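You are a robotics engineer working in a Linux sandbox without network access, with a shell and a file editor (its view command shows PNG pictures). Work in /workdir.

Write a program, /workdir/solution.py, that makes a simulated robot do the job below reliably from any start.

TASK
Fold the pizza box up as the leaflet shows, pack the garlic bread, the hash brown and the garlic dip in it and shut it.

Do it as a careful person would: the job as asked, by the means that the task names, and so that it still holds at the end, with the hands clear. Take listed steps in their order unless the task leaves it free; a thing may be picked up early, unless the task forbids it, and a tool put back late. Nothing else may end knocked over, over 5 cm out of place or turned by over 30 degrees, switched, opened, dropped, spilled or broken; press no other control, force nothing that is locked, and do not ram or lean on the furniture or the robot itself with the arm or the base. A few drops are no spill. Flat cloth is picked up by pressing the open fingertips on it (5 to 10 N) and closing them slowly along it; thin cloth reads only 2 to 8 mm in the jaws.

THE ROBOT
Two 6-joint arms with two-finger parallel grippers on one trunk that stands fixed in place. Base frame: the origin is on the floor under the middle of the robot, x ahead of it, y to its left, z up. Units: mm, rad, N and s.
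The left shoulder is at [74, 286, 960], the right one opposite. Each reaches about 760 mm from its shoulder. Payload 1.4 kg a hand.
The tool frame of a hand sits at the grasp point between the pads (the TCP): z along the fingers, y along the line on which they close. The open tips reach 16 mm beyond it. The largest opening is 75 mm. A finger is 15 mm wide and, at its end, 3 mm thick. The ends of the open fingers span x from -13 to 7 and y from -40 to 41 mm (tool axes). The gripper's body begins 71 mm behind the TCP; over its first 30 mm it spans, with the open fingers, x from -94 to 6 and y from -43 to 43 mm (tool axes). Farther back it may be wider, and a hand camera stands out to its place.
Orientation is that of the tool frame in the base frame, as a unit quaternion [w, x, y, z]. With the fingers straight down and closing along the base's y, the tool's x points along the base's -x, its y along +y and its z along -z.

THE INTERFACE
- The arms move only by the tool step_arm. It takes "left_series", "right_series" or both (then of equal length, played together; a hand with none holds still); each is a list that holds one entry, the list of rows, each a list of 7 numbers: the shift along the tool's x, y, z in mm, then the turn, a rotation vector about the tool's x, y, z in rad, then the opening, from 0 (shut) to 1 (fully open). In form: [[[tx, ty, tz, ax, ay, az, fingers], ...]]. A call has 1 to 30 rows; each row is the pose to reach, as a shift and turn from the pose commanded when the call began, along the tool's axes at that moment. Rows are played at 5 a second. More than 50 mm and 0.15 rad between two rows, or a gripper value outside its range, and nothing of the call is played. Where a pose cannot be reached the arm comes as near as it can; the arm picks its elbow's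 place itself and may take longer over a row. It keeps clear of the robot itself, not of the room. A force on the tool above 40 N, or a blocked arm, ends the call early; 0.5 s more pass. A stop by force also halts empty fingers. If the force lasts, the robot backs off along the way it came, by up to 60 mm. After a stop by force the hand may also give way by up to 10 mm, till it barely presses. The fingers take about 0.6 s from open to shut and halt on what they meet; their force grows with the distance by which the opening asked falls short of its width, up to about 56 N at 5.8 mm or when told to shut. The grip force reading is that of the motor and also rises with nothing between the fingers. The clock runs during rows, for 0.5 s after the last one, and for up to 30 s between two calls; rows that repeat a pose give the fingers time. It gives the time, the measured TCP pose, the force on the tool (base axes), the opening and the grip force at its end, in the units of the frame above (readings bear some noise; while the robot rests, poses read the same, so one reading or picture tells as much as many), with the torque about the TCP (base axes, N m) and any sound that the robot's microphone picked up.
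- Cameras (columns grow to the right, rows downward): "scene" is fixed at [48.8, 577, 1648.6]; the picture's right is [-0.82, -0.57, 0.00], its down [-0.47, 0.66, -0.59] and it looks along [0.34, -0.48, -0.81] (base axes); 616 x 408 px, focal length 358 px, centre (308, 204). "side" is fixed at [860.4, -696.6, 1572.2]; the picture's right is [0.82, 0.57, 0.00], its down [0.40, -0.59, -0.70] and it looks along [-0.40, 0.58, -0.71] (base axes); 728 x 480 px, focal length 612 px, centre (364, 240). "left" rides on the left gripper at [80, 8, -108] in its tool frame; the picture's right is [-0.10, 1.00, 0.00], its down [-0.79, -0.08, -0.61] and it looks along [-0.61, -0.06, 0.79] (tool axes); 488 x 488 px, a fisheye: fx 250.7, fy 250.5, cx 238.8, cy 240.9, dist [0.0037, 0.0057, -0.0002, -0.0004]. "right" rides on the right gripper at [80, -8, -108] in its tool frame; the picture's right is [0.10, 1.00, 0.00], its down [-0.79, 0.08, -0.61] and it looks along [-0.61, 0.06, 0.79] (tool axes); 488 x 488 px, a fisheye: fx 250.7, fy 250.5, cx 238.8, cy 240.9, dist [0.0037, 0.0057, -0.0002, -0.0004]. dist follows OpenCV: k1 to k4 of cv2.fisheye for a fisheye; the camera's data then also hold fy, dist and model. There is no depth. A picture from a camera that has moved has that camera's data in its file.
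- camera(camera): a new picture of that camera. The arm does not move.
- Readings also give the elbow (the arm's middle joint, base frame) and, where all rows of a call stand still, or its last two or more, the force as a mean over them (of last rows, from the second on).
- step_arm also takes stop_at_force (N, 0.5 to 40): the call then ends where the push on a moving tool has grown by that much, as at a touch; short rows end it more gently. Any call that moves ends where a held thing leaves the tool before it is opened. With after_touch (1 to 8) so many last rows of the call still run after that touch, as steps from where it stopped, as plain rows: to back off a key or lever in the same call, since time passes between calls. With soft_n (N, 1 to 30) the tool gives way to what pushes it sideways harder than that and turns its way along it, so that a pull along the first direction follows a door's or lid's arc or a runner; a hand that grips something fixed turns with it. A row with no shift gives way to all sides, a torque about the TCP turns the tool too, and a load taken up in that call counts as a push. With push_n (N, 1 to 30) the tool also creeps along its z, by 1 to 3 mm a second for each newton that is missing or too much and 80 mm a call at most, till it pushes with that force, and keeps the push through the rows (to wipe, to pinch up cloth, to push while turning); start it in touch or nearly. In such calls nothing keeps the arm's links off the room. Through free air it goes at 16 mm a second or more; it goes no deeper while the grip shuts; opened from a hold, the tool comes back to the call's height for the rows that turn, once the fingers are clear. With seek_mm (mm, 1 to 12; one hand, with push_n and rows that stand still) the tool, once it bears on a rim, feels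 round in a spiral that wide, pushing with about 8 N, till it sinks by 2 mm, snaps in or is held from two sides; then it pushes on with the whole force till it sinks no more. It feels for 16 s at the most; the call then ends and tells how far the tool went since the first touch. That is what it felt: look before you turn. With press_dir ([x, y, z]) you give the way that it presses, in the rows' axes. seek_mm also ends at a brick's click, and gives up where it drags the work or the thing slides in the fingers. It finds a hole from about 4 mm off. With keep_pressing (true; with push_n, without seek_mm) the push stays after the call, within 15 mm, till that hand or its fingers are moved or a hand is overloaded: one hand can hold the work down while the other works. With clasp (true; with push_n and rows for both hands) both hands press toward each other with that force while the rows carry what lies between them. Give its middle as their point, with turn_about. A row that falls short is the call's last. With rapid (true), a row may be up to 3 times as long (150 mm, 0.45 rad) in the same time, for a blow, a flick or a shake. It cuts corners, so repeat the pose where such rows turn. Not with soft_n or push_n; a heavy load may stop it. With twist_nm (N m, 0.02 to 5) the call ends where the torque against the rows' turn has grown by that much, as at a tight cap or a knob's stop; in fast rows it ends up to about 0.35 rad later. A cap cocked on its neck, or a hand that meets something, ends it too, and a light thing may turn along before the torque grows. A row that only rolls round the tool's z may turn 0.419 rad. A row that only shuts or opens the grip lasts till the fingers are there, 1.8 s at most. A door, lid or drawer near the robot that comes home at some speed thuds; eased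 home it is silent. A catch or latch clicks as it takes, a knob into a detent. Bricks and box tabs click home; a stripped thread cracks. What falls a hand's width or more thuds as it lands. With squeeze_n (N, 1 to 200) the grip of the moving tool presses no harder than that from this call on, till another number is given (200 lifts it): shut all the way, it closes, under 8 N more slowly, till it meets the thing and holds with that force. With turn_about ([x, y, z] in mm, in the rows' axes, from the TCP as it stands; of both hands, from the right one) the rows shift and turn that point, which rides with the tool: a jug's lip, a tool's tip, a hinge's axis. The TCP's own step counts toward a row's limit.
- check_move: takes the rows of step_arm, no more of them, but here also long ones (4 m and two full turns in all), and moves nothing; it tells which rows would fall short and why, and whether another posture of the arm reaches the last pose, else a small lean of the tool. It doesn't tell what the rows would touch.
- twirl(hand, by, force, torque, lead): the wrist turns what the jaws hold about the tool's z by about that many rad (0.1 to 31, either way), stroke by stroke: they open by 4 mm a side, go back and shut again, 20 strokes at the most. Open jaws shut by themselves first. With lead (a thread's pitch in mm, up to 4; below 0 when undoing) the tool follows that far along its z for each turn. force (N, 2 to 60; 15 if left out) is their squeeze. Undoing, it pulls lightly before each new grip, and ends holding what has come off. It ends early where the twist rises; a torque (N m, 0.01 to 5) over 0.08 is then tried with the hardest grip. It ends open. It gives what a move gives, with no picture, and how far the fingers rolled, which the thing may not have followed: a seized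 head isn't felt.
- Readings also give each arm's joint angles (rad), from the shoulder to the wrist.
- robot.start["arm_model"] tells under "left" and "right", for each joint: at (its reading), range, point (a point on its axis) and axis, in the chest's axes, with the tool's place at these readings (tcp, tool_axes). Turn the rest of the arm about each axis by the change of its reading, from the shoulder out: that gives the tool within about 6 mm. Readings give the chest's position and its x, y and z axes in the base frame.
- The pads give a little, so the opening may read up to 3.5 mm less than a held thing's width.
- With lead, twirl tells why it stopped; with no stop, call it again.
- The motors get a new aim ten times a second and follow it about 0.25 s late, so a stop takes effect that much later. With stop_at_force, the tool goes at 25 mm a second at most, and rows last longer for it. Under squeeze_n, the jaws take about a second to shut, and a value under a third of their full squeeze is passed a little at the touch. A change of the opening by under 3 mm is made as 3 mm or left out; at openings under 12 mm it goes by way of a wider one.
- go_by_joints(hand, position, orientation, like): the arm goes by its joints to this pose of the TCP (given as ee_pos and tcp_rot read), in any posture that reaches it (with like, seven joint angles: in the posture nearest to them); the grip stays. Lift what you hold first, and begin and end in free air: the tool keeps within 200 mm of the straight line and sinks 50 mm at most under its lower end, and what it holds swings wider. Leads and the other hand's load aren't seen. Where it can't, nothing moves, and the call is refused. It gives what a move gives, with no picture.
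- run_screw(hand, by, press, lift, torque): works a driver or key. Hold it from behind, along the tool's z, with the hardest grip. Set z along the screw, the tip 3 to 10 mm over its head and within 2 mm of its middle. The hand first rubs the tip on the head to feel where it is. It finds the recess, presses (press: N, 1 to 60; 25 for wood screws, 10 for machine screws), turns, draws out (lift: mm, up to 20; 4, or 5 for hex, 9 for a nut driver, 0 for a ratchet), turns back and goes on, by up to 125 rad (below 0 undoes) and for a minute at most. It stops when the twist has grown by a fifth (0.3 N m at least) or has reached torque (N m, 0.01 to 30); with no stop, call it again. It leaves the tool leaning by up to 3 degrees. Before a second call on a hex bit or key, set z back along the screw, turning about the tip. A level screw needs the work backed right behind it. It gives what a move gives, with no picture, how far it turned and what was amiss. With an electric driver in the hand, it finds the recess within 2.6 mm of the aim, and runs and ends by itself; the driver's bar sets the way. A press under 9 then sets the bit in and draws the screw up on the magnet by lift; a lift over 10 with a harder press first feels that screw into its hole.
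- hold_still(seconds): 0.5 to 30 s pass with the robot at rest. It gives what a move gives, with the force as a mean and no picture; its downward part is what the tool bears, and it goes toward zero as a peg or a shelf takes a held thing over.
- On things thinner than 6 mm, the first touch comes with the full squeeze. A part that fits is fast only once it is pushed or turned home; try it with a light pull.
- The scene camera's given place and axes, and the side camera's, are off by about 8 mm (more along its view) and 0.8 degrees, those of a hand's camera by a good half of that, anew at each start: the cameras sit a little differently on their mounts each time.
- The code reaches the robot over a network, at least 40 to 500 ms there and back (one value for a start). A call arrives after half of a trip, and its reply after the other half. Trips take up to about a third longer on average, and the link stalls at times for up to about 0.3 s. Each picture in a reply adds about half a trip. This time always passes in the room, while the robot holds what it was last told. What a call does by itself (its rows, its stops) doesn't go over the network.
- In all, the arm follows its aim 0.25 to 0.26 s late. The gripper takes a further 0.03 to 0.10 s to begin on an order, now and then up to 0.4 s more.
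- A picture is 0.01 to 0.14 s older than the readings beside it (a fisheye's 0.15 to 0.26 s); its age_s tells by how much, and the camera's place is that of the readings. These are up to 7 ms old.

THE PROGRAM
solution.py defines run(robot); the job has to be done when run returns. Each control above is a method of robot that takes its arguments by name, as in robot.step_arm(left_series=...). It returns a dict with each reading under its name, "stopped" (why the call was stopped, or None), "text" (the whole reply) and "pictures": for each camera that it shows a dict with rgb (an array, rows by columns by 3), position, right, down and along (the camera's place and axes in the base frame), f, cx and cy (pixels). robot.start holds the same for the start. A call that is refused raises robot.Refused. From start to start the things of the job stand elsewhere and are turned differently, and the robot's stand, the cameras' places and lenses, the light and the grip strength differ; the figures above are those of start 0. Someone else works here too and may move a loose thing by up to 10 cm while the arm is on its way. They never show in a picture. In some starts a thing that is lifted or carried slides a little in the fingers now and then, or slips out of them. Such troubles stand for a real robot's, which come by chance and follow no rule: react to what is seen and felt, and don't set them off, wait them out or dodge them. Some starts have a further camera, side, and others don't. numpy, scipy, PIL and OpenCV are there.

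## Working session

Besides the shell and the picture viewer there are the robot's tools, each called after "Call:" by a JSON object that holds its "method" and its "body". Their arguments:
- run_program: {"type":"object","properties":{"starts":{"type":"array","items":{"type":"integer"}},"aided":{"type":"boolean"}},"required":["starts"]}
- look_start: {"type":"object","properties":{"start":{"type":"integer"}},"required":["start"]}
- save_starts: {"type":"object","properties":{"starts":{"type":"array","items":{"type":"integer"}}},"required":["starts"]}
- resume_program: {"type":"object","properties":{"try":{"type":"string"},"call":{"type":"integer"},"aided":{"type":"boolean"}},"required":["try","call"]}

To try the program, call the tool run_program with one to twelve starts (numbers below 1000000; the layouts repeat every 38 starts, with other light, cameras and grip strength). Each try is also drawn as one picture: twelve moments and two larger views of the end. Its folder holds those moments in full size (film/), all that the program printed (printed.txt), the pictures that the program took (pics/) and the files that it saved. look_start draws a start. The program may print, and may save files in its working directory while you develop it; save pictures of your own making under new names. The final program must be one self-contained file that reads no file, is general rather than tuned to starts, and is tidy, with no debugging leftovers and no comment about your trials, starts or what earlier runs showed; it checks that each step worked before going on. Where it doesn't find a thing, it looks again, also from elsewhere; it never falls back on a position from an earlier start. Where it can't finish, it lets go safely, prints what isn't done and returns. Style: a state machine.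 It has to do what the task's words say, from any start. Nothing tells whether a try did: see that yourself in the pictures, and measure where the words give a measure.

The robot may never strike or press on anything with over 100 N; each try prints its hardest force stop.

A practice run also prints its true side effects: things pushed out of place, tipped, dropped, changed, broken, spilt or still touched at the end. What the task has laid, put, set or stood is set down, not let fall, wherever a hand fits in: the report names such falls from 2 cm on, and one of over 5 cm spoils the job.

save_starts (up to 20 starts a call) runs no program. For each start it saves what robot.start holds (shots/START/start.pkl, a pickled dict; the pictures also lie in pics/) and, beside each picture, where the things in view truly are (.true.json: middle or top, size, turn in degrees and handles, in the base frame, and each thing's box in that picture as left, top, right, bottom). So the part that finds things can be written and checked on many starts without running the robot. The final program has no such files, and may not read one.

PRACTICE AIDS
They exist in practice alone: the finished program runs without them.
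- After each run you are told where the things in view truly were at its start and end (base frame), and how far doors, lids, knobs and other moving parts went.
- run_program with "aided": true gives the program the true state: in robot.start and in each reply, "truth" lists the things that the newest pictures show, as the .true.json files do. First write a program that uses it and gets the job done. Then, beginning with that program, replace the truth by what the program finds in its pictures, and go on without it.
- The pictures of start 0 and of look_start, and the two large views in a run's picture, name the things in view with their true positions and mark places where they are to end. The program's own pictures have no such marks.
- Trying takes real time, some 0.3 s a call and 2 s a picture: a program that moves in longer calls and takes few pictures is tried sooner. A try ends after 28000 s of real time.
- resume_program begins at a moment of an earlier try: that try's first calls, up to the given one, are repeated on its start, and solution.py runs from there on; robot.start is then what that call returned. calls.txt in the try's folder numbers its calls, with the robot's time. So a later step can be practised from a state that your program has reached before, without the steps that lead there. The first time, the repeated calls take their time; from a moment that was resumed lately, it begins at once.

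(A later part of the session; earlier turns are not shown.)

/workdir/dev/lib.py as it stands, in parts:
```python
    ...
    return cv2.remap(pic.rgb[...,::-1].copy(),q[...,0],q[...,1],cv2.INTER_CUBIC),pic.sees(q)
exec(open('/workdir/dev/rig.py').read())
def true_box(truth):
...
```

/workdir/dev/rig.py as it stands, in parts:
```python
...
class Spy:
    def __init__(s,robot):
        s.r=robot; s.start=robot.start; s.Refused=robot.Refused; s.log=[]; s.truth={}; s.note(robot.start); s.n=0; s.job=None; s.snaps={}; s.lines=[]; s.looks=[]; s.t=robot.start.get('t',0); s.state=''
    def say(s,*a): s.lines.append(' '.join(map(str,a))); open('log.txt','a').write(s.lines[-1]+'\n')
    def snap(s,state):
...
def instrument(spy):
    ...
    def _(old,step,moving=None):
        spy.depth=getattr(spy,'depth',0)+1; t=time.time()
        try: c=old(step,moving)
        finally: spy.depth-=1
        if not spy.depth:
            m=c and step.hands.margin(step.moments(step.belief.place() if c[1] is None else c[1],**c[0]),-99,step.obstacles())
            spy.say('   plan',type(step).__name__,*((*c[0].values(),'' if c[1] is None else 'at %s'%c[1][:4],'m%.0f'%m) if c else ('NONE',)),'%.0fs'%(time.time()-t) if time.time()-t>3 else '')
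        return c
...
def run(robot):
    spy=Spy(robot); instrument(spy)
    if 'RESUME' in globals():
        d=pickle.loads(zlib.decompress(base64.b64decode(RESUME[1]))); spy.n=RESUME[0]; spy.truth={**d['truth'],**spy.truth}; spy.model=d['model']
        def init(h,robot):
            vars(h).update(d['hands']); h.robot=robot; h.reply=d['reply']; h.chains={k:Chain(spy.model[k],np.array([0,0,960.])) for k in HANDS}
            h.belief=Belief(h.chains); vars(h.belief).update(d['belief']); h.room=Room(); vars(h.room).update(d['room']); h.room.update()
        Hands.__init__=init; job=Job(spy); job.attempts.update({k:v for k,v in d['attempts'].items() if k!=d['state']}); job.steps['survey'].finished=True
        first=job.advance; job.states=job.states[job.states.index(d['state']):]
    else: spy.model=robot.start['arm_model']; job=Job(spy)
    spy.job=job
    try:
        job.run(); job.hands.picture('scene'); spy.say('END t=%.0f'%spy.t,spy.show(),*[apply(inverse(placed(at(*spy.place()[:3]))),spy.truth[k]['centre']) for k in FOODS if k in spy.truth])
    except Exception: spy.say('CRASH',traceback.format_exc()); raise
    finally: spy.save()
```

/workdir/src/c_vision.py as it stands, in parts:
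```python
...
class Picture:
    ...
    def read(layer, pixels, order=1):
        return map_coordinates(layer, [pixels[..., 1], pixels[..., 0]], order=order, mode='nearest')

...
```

```bash
cd /workdir && cat src/l_*.py src/m_*.py
```

```text
# --------------------------------------------------------------------------
# The lid, the food, and shutting the box
# --------------------------------------------------------------------------

class RaiseBack(Bend):
    """The tray is tipped over onto its back wall while the lid lies on the table, which leaves the lid raised."""

    panel, lying, station, touching, spot = 'floor', 'back', at(370, 185, -15), tuple(PANELS), (0, 150, 0)
    opening, widths = 36, (6, 12)
    options = choices(top={88: 0, 84: 2, 80: 4, 72: 8}, u={50: 0, 0: 1}, lean={25: 0, 12: 1},
                      slide=slides((30, -215, 15), (30, -165, 15), (60, -215, 15), (0, -215, 15), (60, -165, 25)))

    def done(self):
        return self.angle('back') > 15

    def course(self, place, top, u, lean, slide):
        flat = self.scene(place, {'back': 0.0})
        return (at_tip([u, -103.2, 23], tool_axes([sind(lean), 0, -cosd(lean)], -X)),
                [flat, self.scene(place + at(*slide), {'back': top}), flat])

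    def outcome(self, keys):
        return {'back': 0.32 * keys[1].folds['back'], 'lid': 7.0, 'back ear-': 83.0, 'back ear+': 83.0}


class FoldWing(Bend):
    """The left hand holds the box with its lid toward the right hand, which turns a wing up from the lid's end."""

    hand, touching = 'right', ('back', 'lid', 'flap', 'wing-', 'wing+')
    opening, leaving, hover, setting = 50, 24, 75, 10
    options = choices(top={157: 0, 153: 4}, slant={10: 0, 20: 2})

    def __init__(self, hands, end):
        super().__init__(hands)
        self.panel, self.sign = 'wing' + end, SIGNS[end]
        self.spot = self.sign * 60, 280, 60
        self.station = at(400, 215, -213, 20) if end == '-' else at(415, 215, -197, 20)

    def done(self):
        return self.angle(self.panel) > 84

    def run(self):
        if self.hands.grip is None:
            raise Failed('the box is not held')
        super().run()

    def course(self, place, top, slant):
        grip = pinch((self.sign * (WING_U + 27), 331), (-self.sign * sind(slant), -cosd(slant)), -self.sign)
        return grip, [self.scene(place, {self.panel: angle}) for angle in (self.angle(self.panel), top, 0.6 * top)]

    def outcome(self, keys):
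        return {self.panel: 0.586 * keys[1].folds[self.panel], 'lid': self.angle('lid') + 1}


class FoldFlap(Bend):
    """The flap is left a little short of square, so that it will wedge against the front wall."""

    panel, station, touching, spot = 'flap', at(365, 145, -15), FoldWing.touching, (0, 320, 100)
    opening, leaving, setting = 56, 40, 6
    options = choices(slant={50: 0, 70: 0, 90: 0}, u={0: 0, -40: 1}, flip=EITHER_WAY, first={20: 0, 0: 0},
                      lower={0: 0, 8: 2, 16: 5})

    def done(self):
        return self.angle('flap') > 68

    def course(self, place, slant, u, flip, first, lower):
        back = self.angle('back')
        steps = (back, max(first, self.angle('flap'))), (back - lower, 132), (back, KEEPS * 132)
        return (pinch((u, FLAP_V + 16), (cosd(slant), -sind(slant)), flip),
                [self.scene(place, {'back': wall, 'flap': flap}) for wall, flap in steps])

    def outcome(self, keys):
        return {'flap': 78.0, 'back': self.angle('back'), 'lid': self.angle('lid')}


class Shut(Step):
    """The right hand stands on the rim, to hold the tray down and to guide the flap; the left pushes the lid over."""

    station, touching, spot = at(365, 145, -15), tuple(PANELS), (0, -40, 50)
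    options = choices(flip={-1: 0, 1: 3}, lean={24: 0, 12: 1, 0: 2})
    #          the lid's fold, how far from its crease it is pushed, the fingers' slope
    LOWERING = [(22, 162, 48), (30, 153, 50), (38, 144, 52), (46, 135, 54), (54, 126, 56), (62, 118, 58), (70, 110, 60)]
    SHUT = {'back': 88.0, 'lid': 93.0, 'flap': 86.0, 'back ear-': 89.0}

    def done(self):
        return self.angle('back') > 80 and self.angle('back') + self.angle('lid') > 174

    @staticmethod
    def pusher(box, lean, back, lid, far, slope, force=2.0):
        """The shut fingers on the outside of the lid."""
        panel = box @ panel_pose('lid', {'back': back, 'lid': lid})
        axes = box[:3, :3] @ tool_axes(turn(Y, -lean) @ [0, -cosd(slope), -sind(slope)], -X)
        off, rest = max(0, slope - back - lid + 9), FLAP_V - LID_V - far + 1.5
        tip = apply(panel, [-35, LID_V + far + rest * (1 - cosd(off)), -2.5 - rest * sind(off)])
        return Stop(at_tip(tip, axes), 0, force * panel[:3, 2])

    @staticmethod
    def guide(box, flip, tilt, opening, force=0, v=-104, lift=0, **more):
        """The outer fingertip on the rim; the inner one, when it opens, bends the flap in."""
        axes = tool_axes([0, sind(tilt), -cosd(tilt)], flip * X)
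        tip = TIP + flip * (finger_offset(opening) + 1.5) * Y
        return Stop(box @ at_tip([0, v, 51 + lift], axes, tip), opening, -force * Z, tip, **more)

    def course(self):
        back, lid = self.angle('back'), self.angle('lid')
        rising = [(mix(back, 88, k), mix(lid, max(lid, 16), k), 186 - 16 * k, 68 - 20 * k) for k in np.linspace(0, 1, 7)]
        return rising + rising[-1:] + [(90, *stage) for stage in self.LOWERING if stage[0] > lid]

    def moments(self, place, flip, lean):
        box, stages = placed(place), self.course()[::2] + [(90, 90, 106, 60)]
        moments = [self.moment(self.pusher(box, lean, *stage).tool, 0, box, self.folds({'back': stage[0], 'lid': stage[1]}))
                   for stage in stages]
        moments.append(self.moment(pose(25 * box[:3, 1]) @ moments[0].tool, 0, box))
        poses = (30, 30, -104, 50, 0), (30, 0, -104, 0, 40), (30, 0, -104, 0, 60), (21, 8, -104, 0, 76), (21, 8, -170, 70, 84)
        return moments + [self.moment(self.guide(box, flip, tilt, opening, 0, v, lift).tool, opening, box,
                                      self.folds({'back': 90, 'lid': lid}), apply(box, RIM), 'right', FRONT_PARTS + ('lid', 'flap'))
                          for tilt, opening, v, lift, lid in poses]

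    def act(self, flip, lean):
        hands = self.hands
        left, right = (partial(hands.trace, hand, gripping=False) for hand in HANDS)
        hands.park('left')
        self.approach(self.guide(self.belief.box(), flip, 30, 30, lift=50).tool, 30, 'right')
        box = self.belief.box()
        push, guide = partial(self.pusher, box, lean), partial(self.guide, box, flip)
        right([guide(30, 0, lift=30), guide(30, 0, lift=6, pace=20), guide(30, 0, lift=6),
               guide(30, 0, rows=2), guide(30, 0, 12, rows=3)], squeeze_n=200)
        stops = [push(*stage) for stage in self.course()]
        hands.travel('left', pose(25 * box[:3, 1]) @ stops[0].tool, 0)
        self.begin(self.SHUT)
        self.before.update(back=50.0, lid=40.0)
        left(stops + stops[-1:] * 2)
        right([guide(26, 0, 12), guide(21, 0, 12), guide(21, 8, 12, rows=3)])
        left([push(90, lid, 106, 60, 3) for lid in (74, 77, 80, 82, 82, 82)])
        right([guide(21, 8, rows=2), guide(21, 8, v=-125, lift=12), guide(21, 8, v=-170, lift=70)])
        left([push(90, lid, 106, 60, force) for lid, force in ((86, 4), (90, 5), (90, 10), (90, 10))])
        hands.wait(6)
        home = push(90, 90, 106, 60).tool
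        left([Stop(raised(home, 25), rows=2), Stop(raised(home, 90)), Stop(raised(home, 90))])
        self.review(self.belief.place(), 3.0)


class Align(Shut):
    """Brings the empty box to where it can be shut."""

    ready = False

    def done(self):
        return self.ready

    def act(self, **option):
        self.ready = True


class Pack(Step):
    """Sets a food down at its slot in the box."""

    hand, attempts = 'right', 5

    def __init__(self, hands, name):
        super().__init__(hands)
        self.name, self.food = name, FOODS[name]
        if self.food.length > self.food.width:
            spins = {whole + off: abs(off) / 3 for off in (0, -14, 14, -27, 27) for whole in (0, 180)}
            turns = {90: 0, 75: 1, 105: 1, 60: 3}
        else:
            spins, turns = dict.fromkeys(range(0, 360, 20), 0), {90: 0, 70: 0, 110: 0, 50: 0.5, 30: 1}
        self.options = choices(spin=spins, tilt={22: 0, 12: 1, 30: 1, 0: 2, 38: 2}, cant={0: 0, -9: 4, 9: 4},
                               shift={0: 0, -18: 3} if self.food.length > 90 else {0: 0}, laid=turns)

    def local(self, name):
        return apply(inverse(self.belief.box()), self.room.foods[name][:3, 3])

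    def done(self):
        return self.name in self.room.foods and (np.abs(self.local(self.name)[:2]) < 85).all()

    def obstacles(self):
        return self.room.without(self.name)

    def tools(self, box, spin, tilt, cant, shift, laid):
        """The tool where it takes the food and where it sets it down, and the food's pose there."""
        low = 4 + 4 * sind(tilt) + 25 * abs(sind(cant))
        grip = at_tip([shift + (7 - low / 2) * sind(tilt) / cosd(tilt), 0, low],
                      turn(X, cant) @ turn(Y, -tilt) @ tool_axes(-Z, -X))
        slot, spun = box @ pose([*self.food.slot, CARD], turn(Z, laid)), pose(axes=turn(Z, spin))
        return self.room.foods[self.name] @ spun @ grip, slot @ grip, slot @ inverse(spun)

    def moments(self, place, **option):
        box = placed(place)
        take, put, _ = self.tools(box, **option)
        return [self.moment(raised(tool, lift), width, box)
                for tool, width in ((take, 70), (put, self.food.width + 12)) for lift in (0, 67)]

    def run(self):
        if self.name not in self.room.foods:
            locate_foods(self.hands, [self.name])
        if not self.done():
            super().run()

    def spy(self, near, reach):
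        """Looks for the food with the right hand's camera; it is forgotten unless it is seen."""
        self.room.foods.pop(self.name, None)
        if not sight_food(self.hands, self.hands.view(self.hands.picture('right')), self.name, near[:2, 3], reach):
            raise Moved(f'the {self.name} is not where it was')

    def act(self, **option):
        hands, width = self.hands, self.food.width
        planned = self.room.foods[self.name]
        hands.travel('right', raised(self.tools(self.belief.box(), **option)[0], 60))
        self.spy(planned, 36)
        found = self.room.foods[self.name]
        off = 0 if self.food.length == width else (heading(found) - heading(planned) + 90) % 180 - 90
        self.room.foods[self.name] = pose(found[:3, 3], turn(Z, heading(planned) + off))
        if gap(planned, self.room.foods[self.name])[0] > 15 or abs(off) > 12:
            raise Moved(f'the {self.name} has moved')
        take, put, _ = self.tools(self.belief.box(), **option)
        hands.trace('right', [Stop(take, pace=20), Stop(take), Stop(take, width + 12), Stop(take, 0)], squeeze_n=5)
        self.holds()
        hands.trace('right', [Stop(raised(take, 56), pace=20), Stop(raised(put, 63), pace=30, swing=True), Stop(raised(put, 63))])
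        self.holds()
        if not hands.look('right'):
            hands.look('scene')
        _, put, laid = self.tools(self.belief.box(), **option)
        hands.trace('right', [Stop(raised(put, 63)), Stop(raised(put, 2), pace=20), Stop(raised(put, 2)),
                              Stop(raised(put, 2), width + 12, rows=2), Stop(raised(put, 65), pace=25),
                              Stop(raised(put, 65), OPEN, rows=2)])
        self.spy(laid, 36)

    def holds(self):
        self.hands.expect_width('right', self.food.width - 16, self.food.width + 14, self.name)

    def recover(self):
        self.room.foods.pop(self.name, None)
        self.room.update()
        super().recover()


# --------------------------------------------------------------------------
# The survey, and the job as a state machine
# --------------------------------------------------------------------------

def sight_food(hands, view, name, middle, reach):
    """Looks for a food in one view, and notes it if it is seen: in the box, on the board or on the table."""
    room, box, foot = hands.room, hands.belief.box(), BOARD_TOP
    for _ in range(2):
        where, score = find_food(view, FOODS[name], foot, middle, reach)
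        middle, reach = where[:2, 3], 24
        if (np.abs(apply(inverse(box), where[:3, 3])[:2]) < 100).all():
            foot = TABLE + CARD
        elif room.board is not None and (np.abs(apply(inverse(room.board), where[:3, 3])) > BOARD.max(0))[:2].any():
            foot = TABLE
    if score > 0.58:
        room.foods[name] = where
    room.update()
    return score > 0.58


def locate_foods(hands, names):
    """Looks from above with the right hand, then with the fixed cameras, till all these foods are seen."""
    def views():
        for y in (-250, -120, -380, hands.belief.place()[1]):
            yield from map(hands.view, hands.tour('right', np.array([420, y, TABLE]), [(250, 0, 22, 0)]))
        hands.park('right')
        yield from (hands.view(hands.picture(camera)) for camera in hands.fixed)

    hands.park('left')
    for view in views():
        names = [name for name in names if not sight_food(hands, view, name, (480, -130), 380)]
        if not names:
            return
    raise Failed(f'the {" and the ".join(names)} cannot be found')


class Survey(Step):
    """Finds the blank and what stands round it, and measures the arms and cameras against the blank."""

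    attempts, finished = 3, False

    def done(self):
        return self.finished

    def find_blank(self, pictures):
        found = [find_box(self.hands.view(picture), {}, at(420, 150), (200, 250, 60)) for picture in pictures]
        place, score = max(found, key=lambda result: result[1])
        self.belief.expect_box(place, 15)
        return score > 0.5

    def measure(self, hand, spot):
        """Gives the pictures that were taken on the way."""
        pictures, seen = [], 0
        for picture in self.hands.tour(hand, apply(self.belief.box(), spot)):
            if hand not in self.hands.mounted:
                self.hands.fit_mount(picture)
            seen += self.hands.recognise(picture)
            pictures.append(picture)
        if seen < 2:
            raise Failed(f'the {hand} hand does not see the blank')
        return pictures

    def run(self):
        hands, room = self.hands, self.room
        pictures = [hands.picture(camera) for camera in (*HANDS, *hands.fixed)]
        for picture in pictures[:2]:
            hands.fit_mount(picture)
        if not self.find_blank(pictures):
            hands.park(*HANDS)
            if not self.find_blank([hands.picture(camera) for camera in ('left', *hands.fixed)]):
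                raise Failed('the blank cannot be found')
        pictures = pictures[:1] + self.measure('left', (0, 0, 0))
        ahead = [*hands.tour('left', np.array([330, 250, TABLE]), [(260, 0, 65, 0)])]
        hands.park(*HANDS)
        fixed = [picture for picture in map(hands.picture, hands.fixed) if hands.recognise(picture) or True]
        place, score = find_leaflet([hands.view(picture) for picture in ahead + fixed])
        room.leaflet = placed(at(*place)) if score > 0.45 else None
        pictures += fixed + [hands.picture(hand) for hand in HANDS]
        room.edge = find_table_edge([hands.view(picture) for picture in pictures], self.belief.place()[0] - 120)[0]
        room.update()
        self.measure('right', (-20, -170, 0))
        locate_foods(hands, list(FOODS))
        spots = np.array([where[:2, 3] for where in room.foods.values()])
        row = np.linalg.svd(spots - spots.mean(0))[2][0]
        room.board = placed(at(*spots.mean(0), math.degrees(math.atan2(row[1], row[0]))))
        room.update()
        self.finished = True

    def recover(self):
        self.hands.park(*HANDS)


class Job:
    """The state machine.  A state is left for the next once its step is seen to be done; where the step fails,
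    the hands are freed and the machine goes on from the state that is named for that, or from the same."""

    def __init__(self, robot):
        self.robot, self.hands = robot, Hands(robot)
        table = [
            # state, its step, and the state after a failure
            ('survey', Survey),
            ('lift the near ear', partial(LiftEar, end='-')),
            ('start the near side', partial(StartSide, end='-'), 'lift the near ear'),
            ('lift the far ear', partial(LiftEar, end='+')),
            ('start the far side', partial(StartSide, end='+'), 'lift the far ear'),
            ('fold the far side', partial(FoldSide, end='+'), 'lift the far ear'),
            ('fold the near side', partial(FoldSide, end='-'), 'lift the near ear'),
            ('fold the far front ear', partial(FoldEar, name='front ear+')),
            ('fold the near front ear', partial(FoldEar, name='front ear-')),
            ('fold the far back ear', partial(FoldEar, name='back ear+')),
            ('fold the near back ear', partial(FoldEar, name='back ear-')),
            ('raise the front wall', RaiseFront),
            ('crease the rim', CreaseRim, 'raise the front wall'),
            ('roll the front wall over', RollFront, 'fold the far side'),
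            ('raise the back wall', RaiseBack),
            ('take the box up', TakeBox),
            ('fold the first wing', partial(FoldWing, end='-'), 'take the box up'),
            ('fold the second wing', partial(FoldWing, end='+'), 'take the box up'),
            ('put the box down', PutBox),
            ('fold the flap', FoldFlap),
            ('set the box ready', Align),
            *((f'pack the {name}', partial(Pack, name=name)) for name in FOODS),
            ('shut the lid', Shut),
        ]
        self.states = [state for state, *_ in table]
        self.steps = {state: step(self.hands) for state, step, *_ in table}
        self.after_success = dict(zip(self.states, self.states[1:] + [None]))
        self.after_failure = {state: (*back, state)[0] for state, _, *back in table}
        self.attempts = Counter()

    def advance(self, state):
        """Works at a state once, and gives the next."""
        step = self.steps[state]
        if step.done():
            return self.after_success[state]
        if self.attempts[state] >= step.attempts:
            raise Failed(f'cannot {state}')
        try:
            self.attempts[state] += 1
            step.run()
        except Moved as trouble:
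            print(f'{state}: {trouble}')
            self.attempts[state] -= 0.7
        except (Failed, self.robot.Refused) as trouble:
            print(f'{state}: {trouble}')
            step.recover()
            return self.after_failure[state]
        return state

    def run(self):
        state = self.states[0]
        try:
            while state is not None:
                state = self.advance(state)
            print('The box is folded, packed and shut.')
        except (Failed, self.robot.Refused) as trouble:
            print(f'Giving up: {trouble}.  Not done: ' + ', '.join(self.states[self.states.index(state):]) + '.')
        self.withdraw()

    def withdraw(self):
        hands = self.hands
        with contextlib.suppress(Failed, self.robot.Refused):
            if hands.grip is not None:
                self.steps['put the box down'].act()
        for hand in HANDS[::-1]:
            with contextlib.suppress(Failed, self.robot.Refused):
                hands.park(hand)


def run(robot):
    Job(robot).run()
```

```bash
cd /workdir && python3 - <<'P'
s=open('dev/rig.py').read()
s=s.replace("s.state=''\n","s.state=''; s.depth=0\n",1)
s=s.replace("spy.depth=getattr(spy,'depth',0)+1","spy.depth+=1")
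s=s.replace("spy.say('CRASH',traceback.format_exc()); raise","spy.say('CRASH',traceback.format_exc()); print('CRASH')")
open('dev/rig.py','w').write(s)
P
for d in runs/061*; do echo $d; grep -v -e '^  File' -e '^    ' $d/log.txt | head -30; done; dev/mk
```

```text
runs/061_start0
== survey #1 @0 t=0
   look @6 left ok 0.66 126 [ 8.6 -5.5  0.1] 
   look @8 left ok 0.83 166 [ 9.1 -6.2  0.6] 
   look @10 left ok 0.70 124 [ 9.8 -5.2  0.6] 
   look @12 left ok 0.64 113 [10.  -5.7  0.1] 
   look @17 scene ok 0.67 122 [ 7.5 -6.6  0.1] 
   look @18 side ok 0.78 285 [ 5.9 -5.6  0. ] 
   look @22 right ok 0.78 218 [ 4.3 -7.   0.4] 
   look @24 right ok 0.77 203 [ 3.5 -4.7 -0.3] 
   look @26 right ok 0.79 99 [ 2.6 -5.5 -0. ] 
   look @28 right ok 0.82 182 [ 2.3 -6.3 -0.1] 
   ->  box 433 95 11 0
   room 259.0 [676.  162.    8.7] [ 523.6 -274.4 -195.8] [ -2.3 -11.3] [-2.  -8.3] [-1.  -6.7]
== lift the near ear #1 @30 t=49
CRASH Traceback (most recent call last):
TypeError: unsupported operand type(s) for +: 'function' and 'int'

runs/061_start3
== survey #1 @0 t=0
   look @6 left ok 0.67 129 [10.9  1.9  1.5] 
   look @8 left ok 0.77 156 [11.   1.9  0.6] 
   look @10 left ok 0.69 126 [11.9  3.2  0.5] 
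   look @12 left ok 0.62 111 [11.9  2.6 -0.1] 
   look @17 scene ok 0.83 292 [ 9.7 -2.9 -0.6] 
   look @18 side ok 0.71 108 [ 9.6 -1.8 -0.5] 
   look @22 right ok 0.78 208 [ 5.2 -3.6 -0.6] 
   look @24 right ok 0.75 185 [ 4.3 -0.1 -1.1] 
   look @26 right ok 0.77 93 [ 3.  -0.1 -1.1] 
   look @28 right ok 0.77 133 [ 4.1 -2.3 -1.3] 
   ->  box 490 150 30 0
   room 313.0 [720. 236.   8.] [ 627.1 -238.4 -206.5] [ 1. -7.] [ 0.3 -5.7] [ 2.  -3.7]
== lift the near ear #1 @30 t=58
CRASH Traceback (most recent call last):
TypeError: unsupported operand type(s) for +: 'function' and 'int'

runs/061_start35
== survey #1 @0 t=0
   look @6 left ok 0.81 185 [-2.5 -1.3 -1.5] 
   look @8 left ok 0.82 198 [-3.2 -4.3 -0.8] 
   look @10 left ok 0.72 130 [-2.1 -0.5  0.3] 
   look @12 left ok 0.81 147 [-5.4 -2.5 -0.2] 
   look @17 scene ok 0.79 192 [-4.6 -6.6 -0.5] 
   look @18 side ok 0.79 280 [-3.8 -6.6 -0.1] 
   look @22 right ok 0.76 208 [-0.9 -6.2  0.5] 
   look @24 right ok 0.75 211 [-1.6 -6.2 -0.5] 
   look @26 right ok 0.71 148 [-4.2 -4.9  0.2] 
   look @28 right ok 0.71 194 [-2.5 -5.4 -0.2] 
   ->  box 405 235 -11 0
   room 211.0 [674. 104.  10.] [ 429.3 -144.2  -79.9] [-4.  -5.3] [-5.3 -4.7] [-5.7 -4.7]
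== lift the near ear #1 @30 t=55
CRASH Traceback (most recent call last):
TypeError: unsupported operand type(s) for +: 'function' and 'int'

runs/061_start8
== survey #1 @0 t=0
   look @6 left ok 0.74 134 [10.6 -5.1 -1.7] 
   look @8 left ok 0.76 166 [10.6 -6.4  0.1] 
   look @10 left ok 0.65 125 [10.9 -6.1  0.2] 
   look @12 left ok 0.67 122 [11.1 -7.2 -0. ] 
   look @17 scene ok 0.66 224 [ 8.3 -8.3  0.2] 
   look @18 side ok 0.53 144 wide [ 9.1 -6.5 -0.1] 
   look @22 right ok 0.78 210 [ 8.3 -3.9 -0.3] 
   look @24 right ok 0.81 162 [ 6.7 -2.6 -0.6] 
   look @26 right ok 0.82 94 [ 6.2 -3.8 -0.3] 
   look @28 right ok 0.84 178 [ 8.2 -4.2 -0.6] 
   ->  box 325 158 28 0
   room 174 [664.  -44.    8.7] [ 371.1 -306.9 -111.5] [ 4.  -7.3] [ 3.3 -5.3] [ 3. -8.]
== lift the near ear #1 @34 t=54
CRASH Traceback (most recent call last):
TypeError: unsupported operand type(s) for +: 'function' and 'int'
```

Call:
{"method": "run_program", "body": {"starts": [35,0,3,8], "aided": true}}

```text
start 35: the program ran to its end; ended at 677 s after 230 calls; force stops 0; side effects: none; picture: runs/062_start35/film.png
truly, at the start (base frame, mm): pizza box middle [405.0, 235.0, 741.0], turned -11.0 degrees; garlic bread middle [444.0, -226.0, 760.0], turned -170.0 degrees; pizza box inside top [406.0, 237.0, 743.0], turned -11.0 degrees; hash brown middle [444.0, -136.0, 759.0], turned -180.0 degrees; garlic dip middle [415.0, -56.0, 764.0], turned -162.0 degrees; pizza box left front ear middle [257.0, 129.0, 741.0], turned to -0.0 degrees (shut 90.0, open 0.0); pizza box front wall middle [380.0, 107.0, 741.0], turned to -0.0 degrees (shut 90.0, open 0.0); pizza box wall top middle [375.0, 80.0, 741.0], turned to 0.0 degrees (shut 90.0, open 0.0); pizza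 box inner wall middle [370.0, 53.0, 741.0], turned to 0.0 degrees (shut 90.0, open 0.0); pizza box left side middle [282.0, 259.0, 741.0], turned to 0.0 degrees (shut 90.0, open 0.0); pizza box right front ear middle [503.0, 81.0, 741.0], turned to -0.0 degrees (shut 90.0, open 0.0); order board middle [435.0, -142.0, 745.0], turned -174.0 degrees; pizza box right side middle [529.0, 211.0, 741.0], turned to 0.0 degrees (shut 90.0, open 0.0); pizza box left back ear middle [307.0, 387.0, 741.0], turned to 0.0 degrees (shut 90.0, open 0.0); pizza box back wall middle [431.0, 363.0, 741.0], turned to -0.0 degrees (shut 90.0, open 0.0); pizza box right back ear middle [554.0, 339.0, 741.0], turned to 0.0 degrees (shut 90.0, open 0.0)
truly, at the end (base frame, mm): pizza box middle [369.0, 212.0, 741.0], turned -14.0 degrees; garlic bread middle [439.0, -201.0, 760.0], turned -174.0 degrees; pizza box inside top [369.0, 214.0, 743.0], turned -14.0 degrees; hash brown middle [446.0, -111.0, 759.0], turned 176.0 degrees; garlic dip middle [423.0, -29.0, 764.0], turned -166.0 degrees; pizza box left lid wing middle [320.0, 492.0, 742.0], turned to 1.4 degrees (shut 90.0, open 0.0); pizza box left back ear middle [318.0, 337.0, 770.0], turned to 79.7 degrees (shut 90.0, open 0.0); pizza box lid middle [431.0, 461.0, 742.0], turned to -0.1 degrees (shut 90.0, open 0.0); pizza box back wall middle [401.0, 339.0, 742.0], turned to 0.1 degrees (shut 90.0, open 0.0); pizza box lid flap middle [461.0, 578.0, 742.0], turned to 0.1 degrees (shut 90.0, open 0.0); pizza box left side middle [266.0, 238.0, 765.0], turned to 78.9 degrees (shut 90.0, open 0.0); pizza box right back ear middle [468.0, 299.0, 765.0], turned to 78.9 degrees (shut 90.0, open 0.0); pizza box right lid wing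 middle [545.0, 436.0, 742.0], turned to 1.1 degrees (shut 90.0, open 0.0); order board middle [436.0, -115.0, 745.0], turned -178.0 degrees; pizza box left front ear middle [269.0, 131.0, 771.0], turned to 88.8 degrees (shut 90.0, open 0.0); pizza box right side middle [467.0, 188.0, 766.0], turned to 90.5 degrees (shut 90.0, open 0.0)
truly, parts that move: pizza box left front ear turns from 90 (shut) to 0 (open) degrees: -0 at the start, -0.1 to 149.7 on the way, 88.8 at the end; pizza box front wall turns from 90 (shut) to 0 (open) degrees: -0 at the start, -0.3 to 90.6 on the way, 52 at the end; pizza box wall top turns from 90 (shut) to 0 (open) degrees: 0 at the start, 0 to 97.7 on the way, 32.8 at the end; pizza box inner wall turns from 90 (shut) to 0 (open) degrees: 0 at the start, 0 to 134.5 on the way, 70.1 at the end; pizza box left side turns from 90 (shut) to 0 (open) degrees: 0 at the start, 0 to 134.1 on the way, 78.9 at the end; pizza box right front ear turns from 90 (shut) to 0 (open) degrees: -0 at the start, -42.2 to 141.9 on the way, 87.7 at the end; pizza box right side turns from 90 (shut) to 0 (open) degrees: 0 at the start, -0.1 to 151.3 on the way, 90.5 at the end; pizza box left back ear turns from 90 (shut) to 0 (open) degrees: 0 at the start, 0 to 138.5 on the way, 79.7 at the end
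fold the near front ear: the left hand does not hold the front ear- (opening 0 mm)
fold the near back ear: the left hand does not hold the back ear- (opening 0 mm)
roll the front wall over: the tabs have not clicked
roll the front wall over: the right hand does not hold the rolled front wall (opening 42 mm)
roll the front wall over: the tabs have not clicked
roll the front wall over: the tabs have not clicked
Giving up: cannot roll the front wall over.  Not done: roll the front wall over, raise the back wall, take the box up, fold the first wing, fold the second wing, put the box down, fold the flap, set the box ready, pack the garlic bread, pack the hash brown, pack the garlic dip, shut the lid.

start 0: the program ran to its end; ended at 318 s after 118 calls; force stops 0; side effects: none; picture: runs/062_start0/film.png
truly, at the start (base frame, mm): pizza box middle [433.0, 95.0, 741.0], turned 11.0 degrees; garlic bread middle [609.0, -292.0, 760.0], turned -103.0 degrees; pizza box inside top [432.0, 97.0, 743.0], turned 11.0 degrees; hash brown middle [526.0, -255.0, 759.0], turned -113.0 degrees; garlic dip middle [441.0, -250.0, 764.0], turned -95.0 degrees; pizza box left side middle [309.0, 70.0, 741.0], turned to 0.0 degrees (shut 90.0, open 0.0); pizza box left front ear middle [336.0, -59.0, 741.0], turned to -0.0 degrees (shut 90.0, open 0.0); pizza box left back ear middle [284.0, 198.0, 741.0], turned to 0.0 degrees (shut 90.0, open 0.0); pizza box front wall middle [458.0, -33.0, 741.0], turned to -0.0 degrees (shut 90.0, open 0.0); pizza box wall top middle [464.0, -60.0, 741.0], turned to 0.0 degrees (shut 90.0, open 0.0); pizza box back wall middle [407.0, 223.0, 741.0], turned to -0.0 degrees (shut 90.0, open 0.0); pizza box inner wall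 middle [469.0, -86.0, 741.0], turned to 0.0 degrees (shut 90.0, open 0.0); pizza box left lid wing middle [268.0, 327.0, 741.0], turned to 0.0 degrees (shut 90.0, open 0.0); pizza box right side middle [556.0, 120.0, 741.0], turned to 0.0 degrees (shut 90.0, open 0.0); pizza box right front ear middle [582.0, -10.0, 741.0], turned to 0.0 degrees (shut 90.0, open 0.0); pizza box lid middle [382.0, 347.0, 741.0], turned to 0.0 degrees (shut 90.0, open 0.0)
truly, at the end (base frame, mm): pizza box middle [379.0, 304.0, 741.0], turned -9.0 degrees; garlic bread middle [609.0, -292.0, 760.0], turned -103.0 degrees; pizza box inside top [379.0, 305.0, 743.0], turned -9.0 degrees; hash brown middle [526.0, -255.0, 759.0], turned -113.0 degrees; garlic dip middle [441.0, -250.0, 764.0], turned -95.0 degrees; pizza box left back ear middle [294.0, 448.0, 765.0], turned to -0.0 degrees (shut 90.0, open 0.0); pizza box left lid wing middle [304.0, 578.0, 742.0], turned to 0.4 degrees (shut 90.0, open 0.0); pizza box left side middle [274.0, 320.0, 765.0], turned to 78.7 degrees (shut 90.0, open 0.0); pizza box back wall middle [399.0, 433.0, 741.0], turned to 0.0 degrees (shut 90.0, open 0.0); pizza box lid middle [418.0, 557.0, 741.0], turned to -0.0 degrees (shut 90.0, open 0.0); pizza box left front ear middle [286.0, 213.0, 771.0], turned to 88.2 degrees (shut 90.0, open 0.0); pizza box right back ear middle [509.0, 413.0, 765.0], turned to -21.2 degrees (shut 90.0, open 0.0); pizza box lid flap middle [436.0, 677.0, 741.0], turned to 0.0 degrees (shut 90.0, open 0.0); pizza box right side middle [479.0, 288.0, 766.0], turned to 88.9 degrees (shut 90.0, open 0.0); pizza box right lid wing middle [533.0, 542.0, 742.0], turned to 0.8 degrees (shut 90.0, open 0.0); order board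 middle [528.0, -266.0, 745.0], turned -107.0 degrees
truly, parts that move: pizza box left side turns from 90 (shut) to 0 (open) degrees: 0 at the start, 0 to 134.1 on the way, 78.7 at the end; pizza box left front ear turns from 90 (shut) to 0 (open) degrees: -0 at the start, -0.1 to 148.6 on the way, 88.2 at the end; pizza box left back ear turns from 90 (shut) to 0 (open) degrees: 0 at the start, 0 to 0.1 on the way, -0 at the end; pizza box front wall turns from 90 (shut) to 0 (open) degrees: -0 at the start, -0 to 0.5 on the way, 0.1 at the end; pizza box wall top turns from 90 (shut) to 0 (open) degrees: 0 at the start, 0 to 0.5 on the way, 0.2 at the end; pizza box back wall turns from 90 (shut) to 0 (open) degrees: -0 at the start, -1.3 to 0.1 on the way, 0 at the end; pizza box inner wall turns from 90 (shut) to 0 (open) degrees: 0 at the start, 0 to 1.1 on the way, 1 at the end; pizza box left lid wing turns from 90 (shut) to 0 (open) degrees: 0 at the start, 0 to 0.5 on the way, 0.4 at the end
fold the near front ear: the left hand does not hold the front ear- (opening 0 mm)
fold the near front ear: the left hand does not hold the front ear- (opening 0 mm)
fold the near front ear: the left hand does not hold the front ear- (opening 0 mm)
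Giving up: cannot fold the near front ear.  Not done: fold the near front ear, fold the far back ear, fold the near back ear, raise the front wall, crease the rim, roll the front wall over, raise the back wall, take the box up, fold the first wing, fold the second wing, put the box down, fold the flap, set the box ready, pack the garlic bread, pack the hash brown, pack the garlic dip, shut the lid.

start 3: the program ran to its end; ended at 595 s after 195 calls; force stops 0; side effects: order box on the floor; picture: runs/062_start3/film.png
truly, at the start (base frame, mm): pizza box middle [490.0, 150.0, 741.0], turned 30.0 degrees; garlic bread middle [703.0, -275.0, 760.0], turned -115.0 degrees; pizza box inside top [489.0, 152.0, 743.0], turned 30.0 degrees; hash brown middle [629.0, -223.0, 759.0], turned -125.0 degrees; garlic dip middle [546.0, -201.0, 764.0], turned -107.0 degrees; pizza box left side middle [381.0, 88.0, 741.0], turned to 0.0 degrees (shut 90.0, open 0.0); pizza box left back ear middle [317.0, 201.0, 741.0], turned to 0.0 degrees (shut 90.0, open 0.0); pizza box back wall middle [425.0, 264.0, 741.0], turned to -0.0 degrees (shut 90.0, open 0.0); pizza box left front ear middle [446.0, -27.0, 741.0], turned to -0.0 degrees (shut 90.0, open 0.0); pizza box left lid wing middle [261.0, 319.0, 741.0], turned to 0.0 degrees (shut 90.0, open 0.0); pizza box front wall middle [554.0, 36.0, 741.0], turned to -0.0 degrees (shut 90.0, open 0.0); pizza box lid middle [363.0, 373.0, 741.0], turned to 0.0 degrees (shut 90.0, open 0.0); pizza box wall top middle [568.0, 13.0, 741.0], turned to 0.0 degrees (shut 90.0, open 0.0); pizza box inner wall middle [581.0, -11.0, 741.0], turned to 0.0 degrees (shut 90.0, open 0.0); pizza box right side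 middle [599.0, 212.0, 741.0], turned to 0.0 degrees (shut 90.0, open 0.0); pizza box right back ear middle [535.0, 325.0, 741.0], turned to 0.0 degrees (shut 90.0, open 0.0)
truly, at the end (base frame, mm): pizza box middle [477.0, 263.0, 1.0], turned 90.0 degrees; garlic bread middle [703.0, -275.0, 760.0], turned -115.0 degrees; pizza box inside top [475.0, 263.0, 3.0], turned 90.0 degrees; hash brown middle [629.0, -223.0, 759.0], turned -125.0 degrees; garlic dip middle [546.0, -201.0, 764.0], turned -107.0 degrees
truly, parts that move: pizza box left side turns from 90 (shut) to 0 (open) degrees: 0 at the start, -0.1 to 133.7 on the way, 87.4 at the end; pizza box left back ear turns from 90 (shut) to 0 (open) degrees: 0 at the start, -0.1 to 138 on the way, 80 at the end; pizza box back wall turns from 90 (shut) to 0 (open) degrees: -0 at the start, -0.6 to 80.2 on the way, 26.7 at the end; pizza box left front ear turns from 90 (shut) to 0 (open) degrees: -0 at the start, -0.1 to 148.7 on the way, 88.8 at the end; pizza box left lid wing turns from 90 (shut) to 0 (open) degrees: 0 at the start, 0 to 1.3 on the way, 1.1 at the end; pizza box front wall turns from 90 (shut) to 0 (open) degrees: -0 at the start, -0.1 to 90.5 on the way, 81.8 at the end; pizza box lid turns from 90 (shut) to 0 (open) degrees: 0 at the start, -0.1 to 7 on the way, 5.3 at the end; pizza box wall top turns from 90 (shut) to 0 (open) degrees: 0 at the start, 0 to 96.6 on the way, 55.9 at the end
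roll the front wall over: the tabs have not clicked
take the box up: the box is not seen where it was
Giving up: the box is not to be seen.  Not done: take the box up, fold the first wing, fold the second wing, put the box down, fold the flap, set the box ready, pack the garlic bread, pack the hash brown, pack the garlic dip, shut the lid.

start 8: the program ran to its end; ended at 308 s after 126 calls; force stops 4, the hardest at 54 N; side effects: none; picture: runs/062_start8/film.png
truly, at the start (base frame, mm): pizza box middle [325.0, 158.0, 741.0], turned 28.0 degrees; garlic bread middle [404.0, -220.0, 760.0], turned -21.0 degrees; pizza box inside top [325.0, 159.0, 743.0], turned 28.0 degrees; hash brown middle [358.0, -298.0, 759.0], turned -31.0 degrees; garlic dip middle [341.0, -382.0, 764.0], turned -13.0 degrees; order board middle [369.0, -298.0, 745.0], turned -25.0 degrees; pizza box left front ear middle [276.0, -18.0, 741.0], turned to 0.0 degrees (shut 90.0, open 0.0); pizza box left side middle [214.0, 99.0, 741.0], turned to 0.0 degrees (shut 90.0, open 0.0); pizza box front wall middle [387.0, 42.0, 741.0], turned to -0.0 degrees (shut 90.0, open 0.0); pizza box wall top middle [399.0, 18.0, 741.0], turned to 0.0 degrees (shut 90.0, open 0.0); pizza box inner wall middle [412.0, -6.0, 741.0], turned to 0.0 degrees (shut 90.0, open 0.0); pizza box left back ear middle [154.0, 214.0, 741.0], turned to 0.0 degrees (shut 90.0, open 0.0); pizza box right front ear middle [498.0, 100.0, 741.0], turned to -0.0 degrees (shut 90.0, open 0.0); pizza box back wall middle [264.0, 273.0, 741.0], turned to -0.0 degrees (shut 90.0, open 0.0); pizza box right side middle [436.0, 217.0, 741.0], turned to 0.0 degrees (shut 90.0, open 0.0); pizza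 box right back ear middle [375.0, 332.0, 741.0], turned to 0.0 degrees (shut 90.0, open 0.0)
truly, at the end (base frame, mm): pizza box middle [410.0, 368.0, 742.0], turned 8.0 degrees; garlic bread middle [404.0, -220.0, 760.0], turned -21.0 degrees; pizza box inside top [410.0, 369.0, 743.0], turned 8.0 degrees; hash brown middle [358.0, -298.0, 759.0], turned -31.0 degrees; garlic dip middle [341.0, -382.0, 764.0], turned -13.0 degrees; pizza box left back ear middle [280.0, 481.0, 762.0], turned to -0.1 degrees (shut 90.0, open 0.0); pizza box left side middle [298.0, 352.0, 763.0], turned to 61.2 degrees (shut 90.0, open 0.0); pizza box left lid wing middle [260.0, 609.0, 742.0], turned to 0.4 degrees (shut 90.0, open 0.0); order board middle [369.0, -298.0, 745.0], turned -25.0 degrees; pizza box back wall middle [392.0, 497.0, 742.0], turned to 0.1 degrees (shut 90.0, open 0.0); pizza box lid middle [375.0, 622.0, 741.0], turned to 0.0 degrees (shut 90.0, open 0.0); pizza box right back ear middle [503.0, 510.0, 765.0], turned to -21.3 degrees (shut 90.0, open 0.0); pizza box left front ear middle [321.0, 222.0, 765.0], turned to 10.8 degrees (shut 90.0, open 0.0); pizza box right side middle [511.0, 382.0, 766.0], turned to 89.3 degrees (shut 90.0, open 0.0); pizza box lid flap middle [359.0, 742.0, 742.0], turned to 0.0 degrees (shut 90.0, open 0.0); pizza box right lid wing middle [490.0, 641.0, 742.0], turned to 0.3 degrees (shut 90.0, open 0.0)
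truly, parts that move: pizza box left front ear turns from 90 (shut) to 0 (open) degrees: 0 at the start, 0 to 45.6 on the way, 10.8 at the end; pizza box left side turns from 90 (shut) to 0 (open) degrees: 0 at the start, -0.1 to 115.6 on the way, 61.2 at the end; pizza box front wall turns from 90 (shut) to 0 (open) degrees: -0 at the start, -2.5 to 0.5 on the way, -0.4 at the end; pizza box wall top turns from 90 (shut) to 0 (open) degrees: 0 at the start, 0 to 0.8 on the way, 0.6 at the end; pizza box inner wall turns from 90 (shut) to 0 (open) degrees: 0 at the start, 0 to 1.6 on the way, 1.3 at the end; pizza box left back ear turns from 90 (shut) to 0 (open) degrees: 0 at the start, -0.1 to 0.2 on the way, -0.1 at the end; pizza box right front ear turns from 90 (shut) to 0 (open) degrees: -0 at the start, -41.7 to 46.5 on the way, -18.9 at the end; pizza box back wall turns from 90 (shut) to 0 (open) degrees: -0 at the start, -0.2 to 0.5 on the way, 0.1 at the end
fold the near side: the left arm stopped: stopped in row 10 (left hand): the force on the tool passed its limit at 41 N (the readings are from after the stop); the commanded pose is now the measured one
fold the near side: the left arm stopped: stopped in row 8 (left hand): the force on the tool passed its limit at 44 N (the readings are from after the stop); the commanded pose is now the measured one
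fold the near side: the left arm stopped: stopped in row 8 (left hand): the force on the tool passed its limit at 54 N (the readings are from after the stop); the commanded pose is now the measured one
fold the near side: the left arm stopped: stopped in row 7 (left hand): the force on the tool passed its limit at 51 N (the readings are from after the stop); the commanded pose is now the measured one
Giving up: cannot fold the near side.  Not done: fold the near side, fold the far front ear, fold the near front ear, fold the far back ear, fold the near back ear, raise the front wall, crease the rim, roll the front wall over, raise the back wall, take the box up, fold the first wing, fold the second wing, put the box down, fold the flap, set the box ready, pack the garlic bread, pack the hash brown, pack the garlic dip, shut the lid.
```

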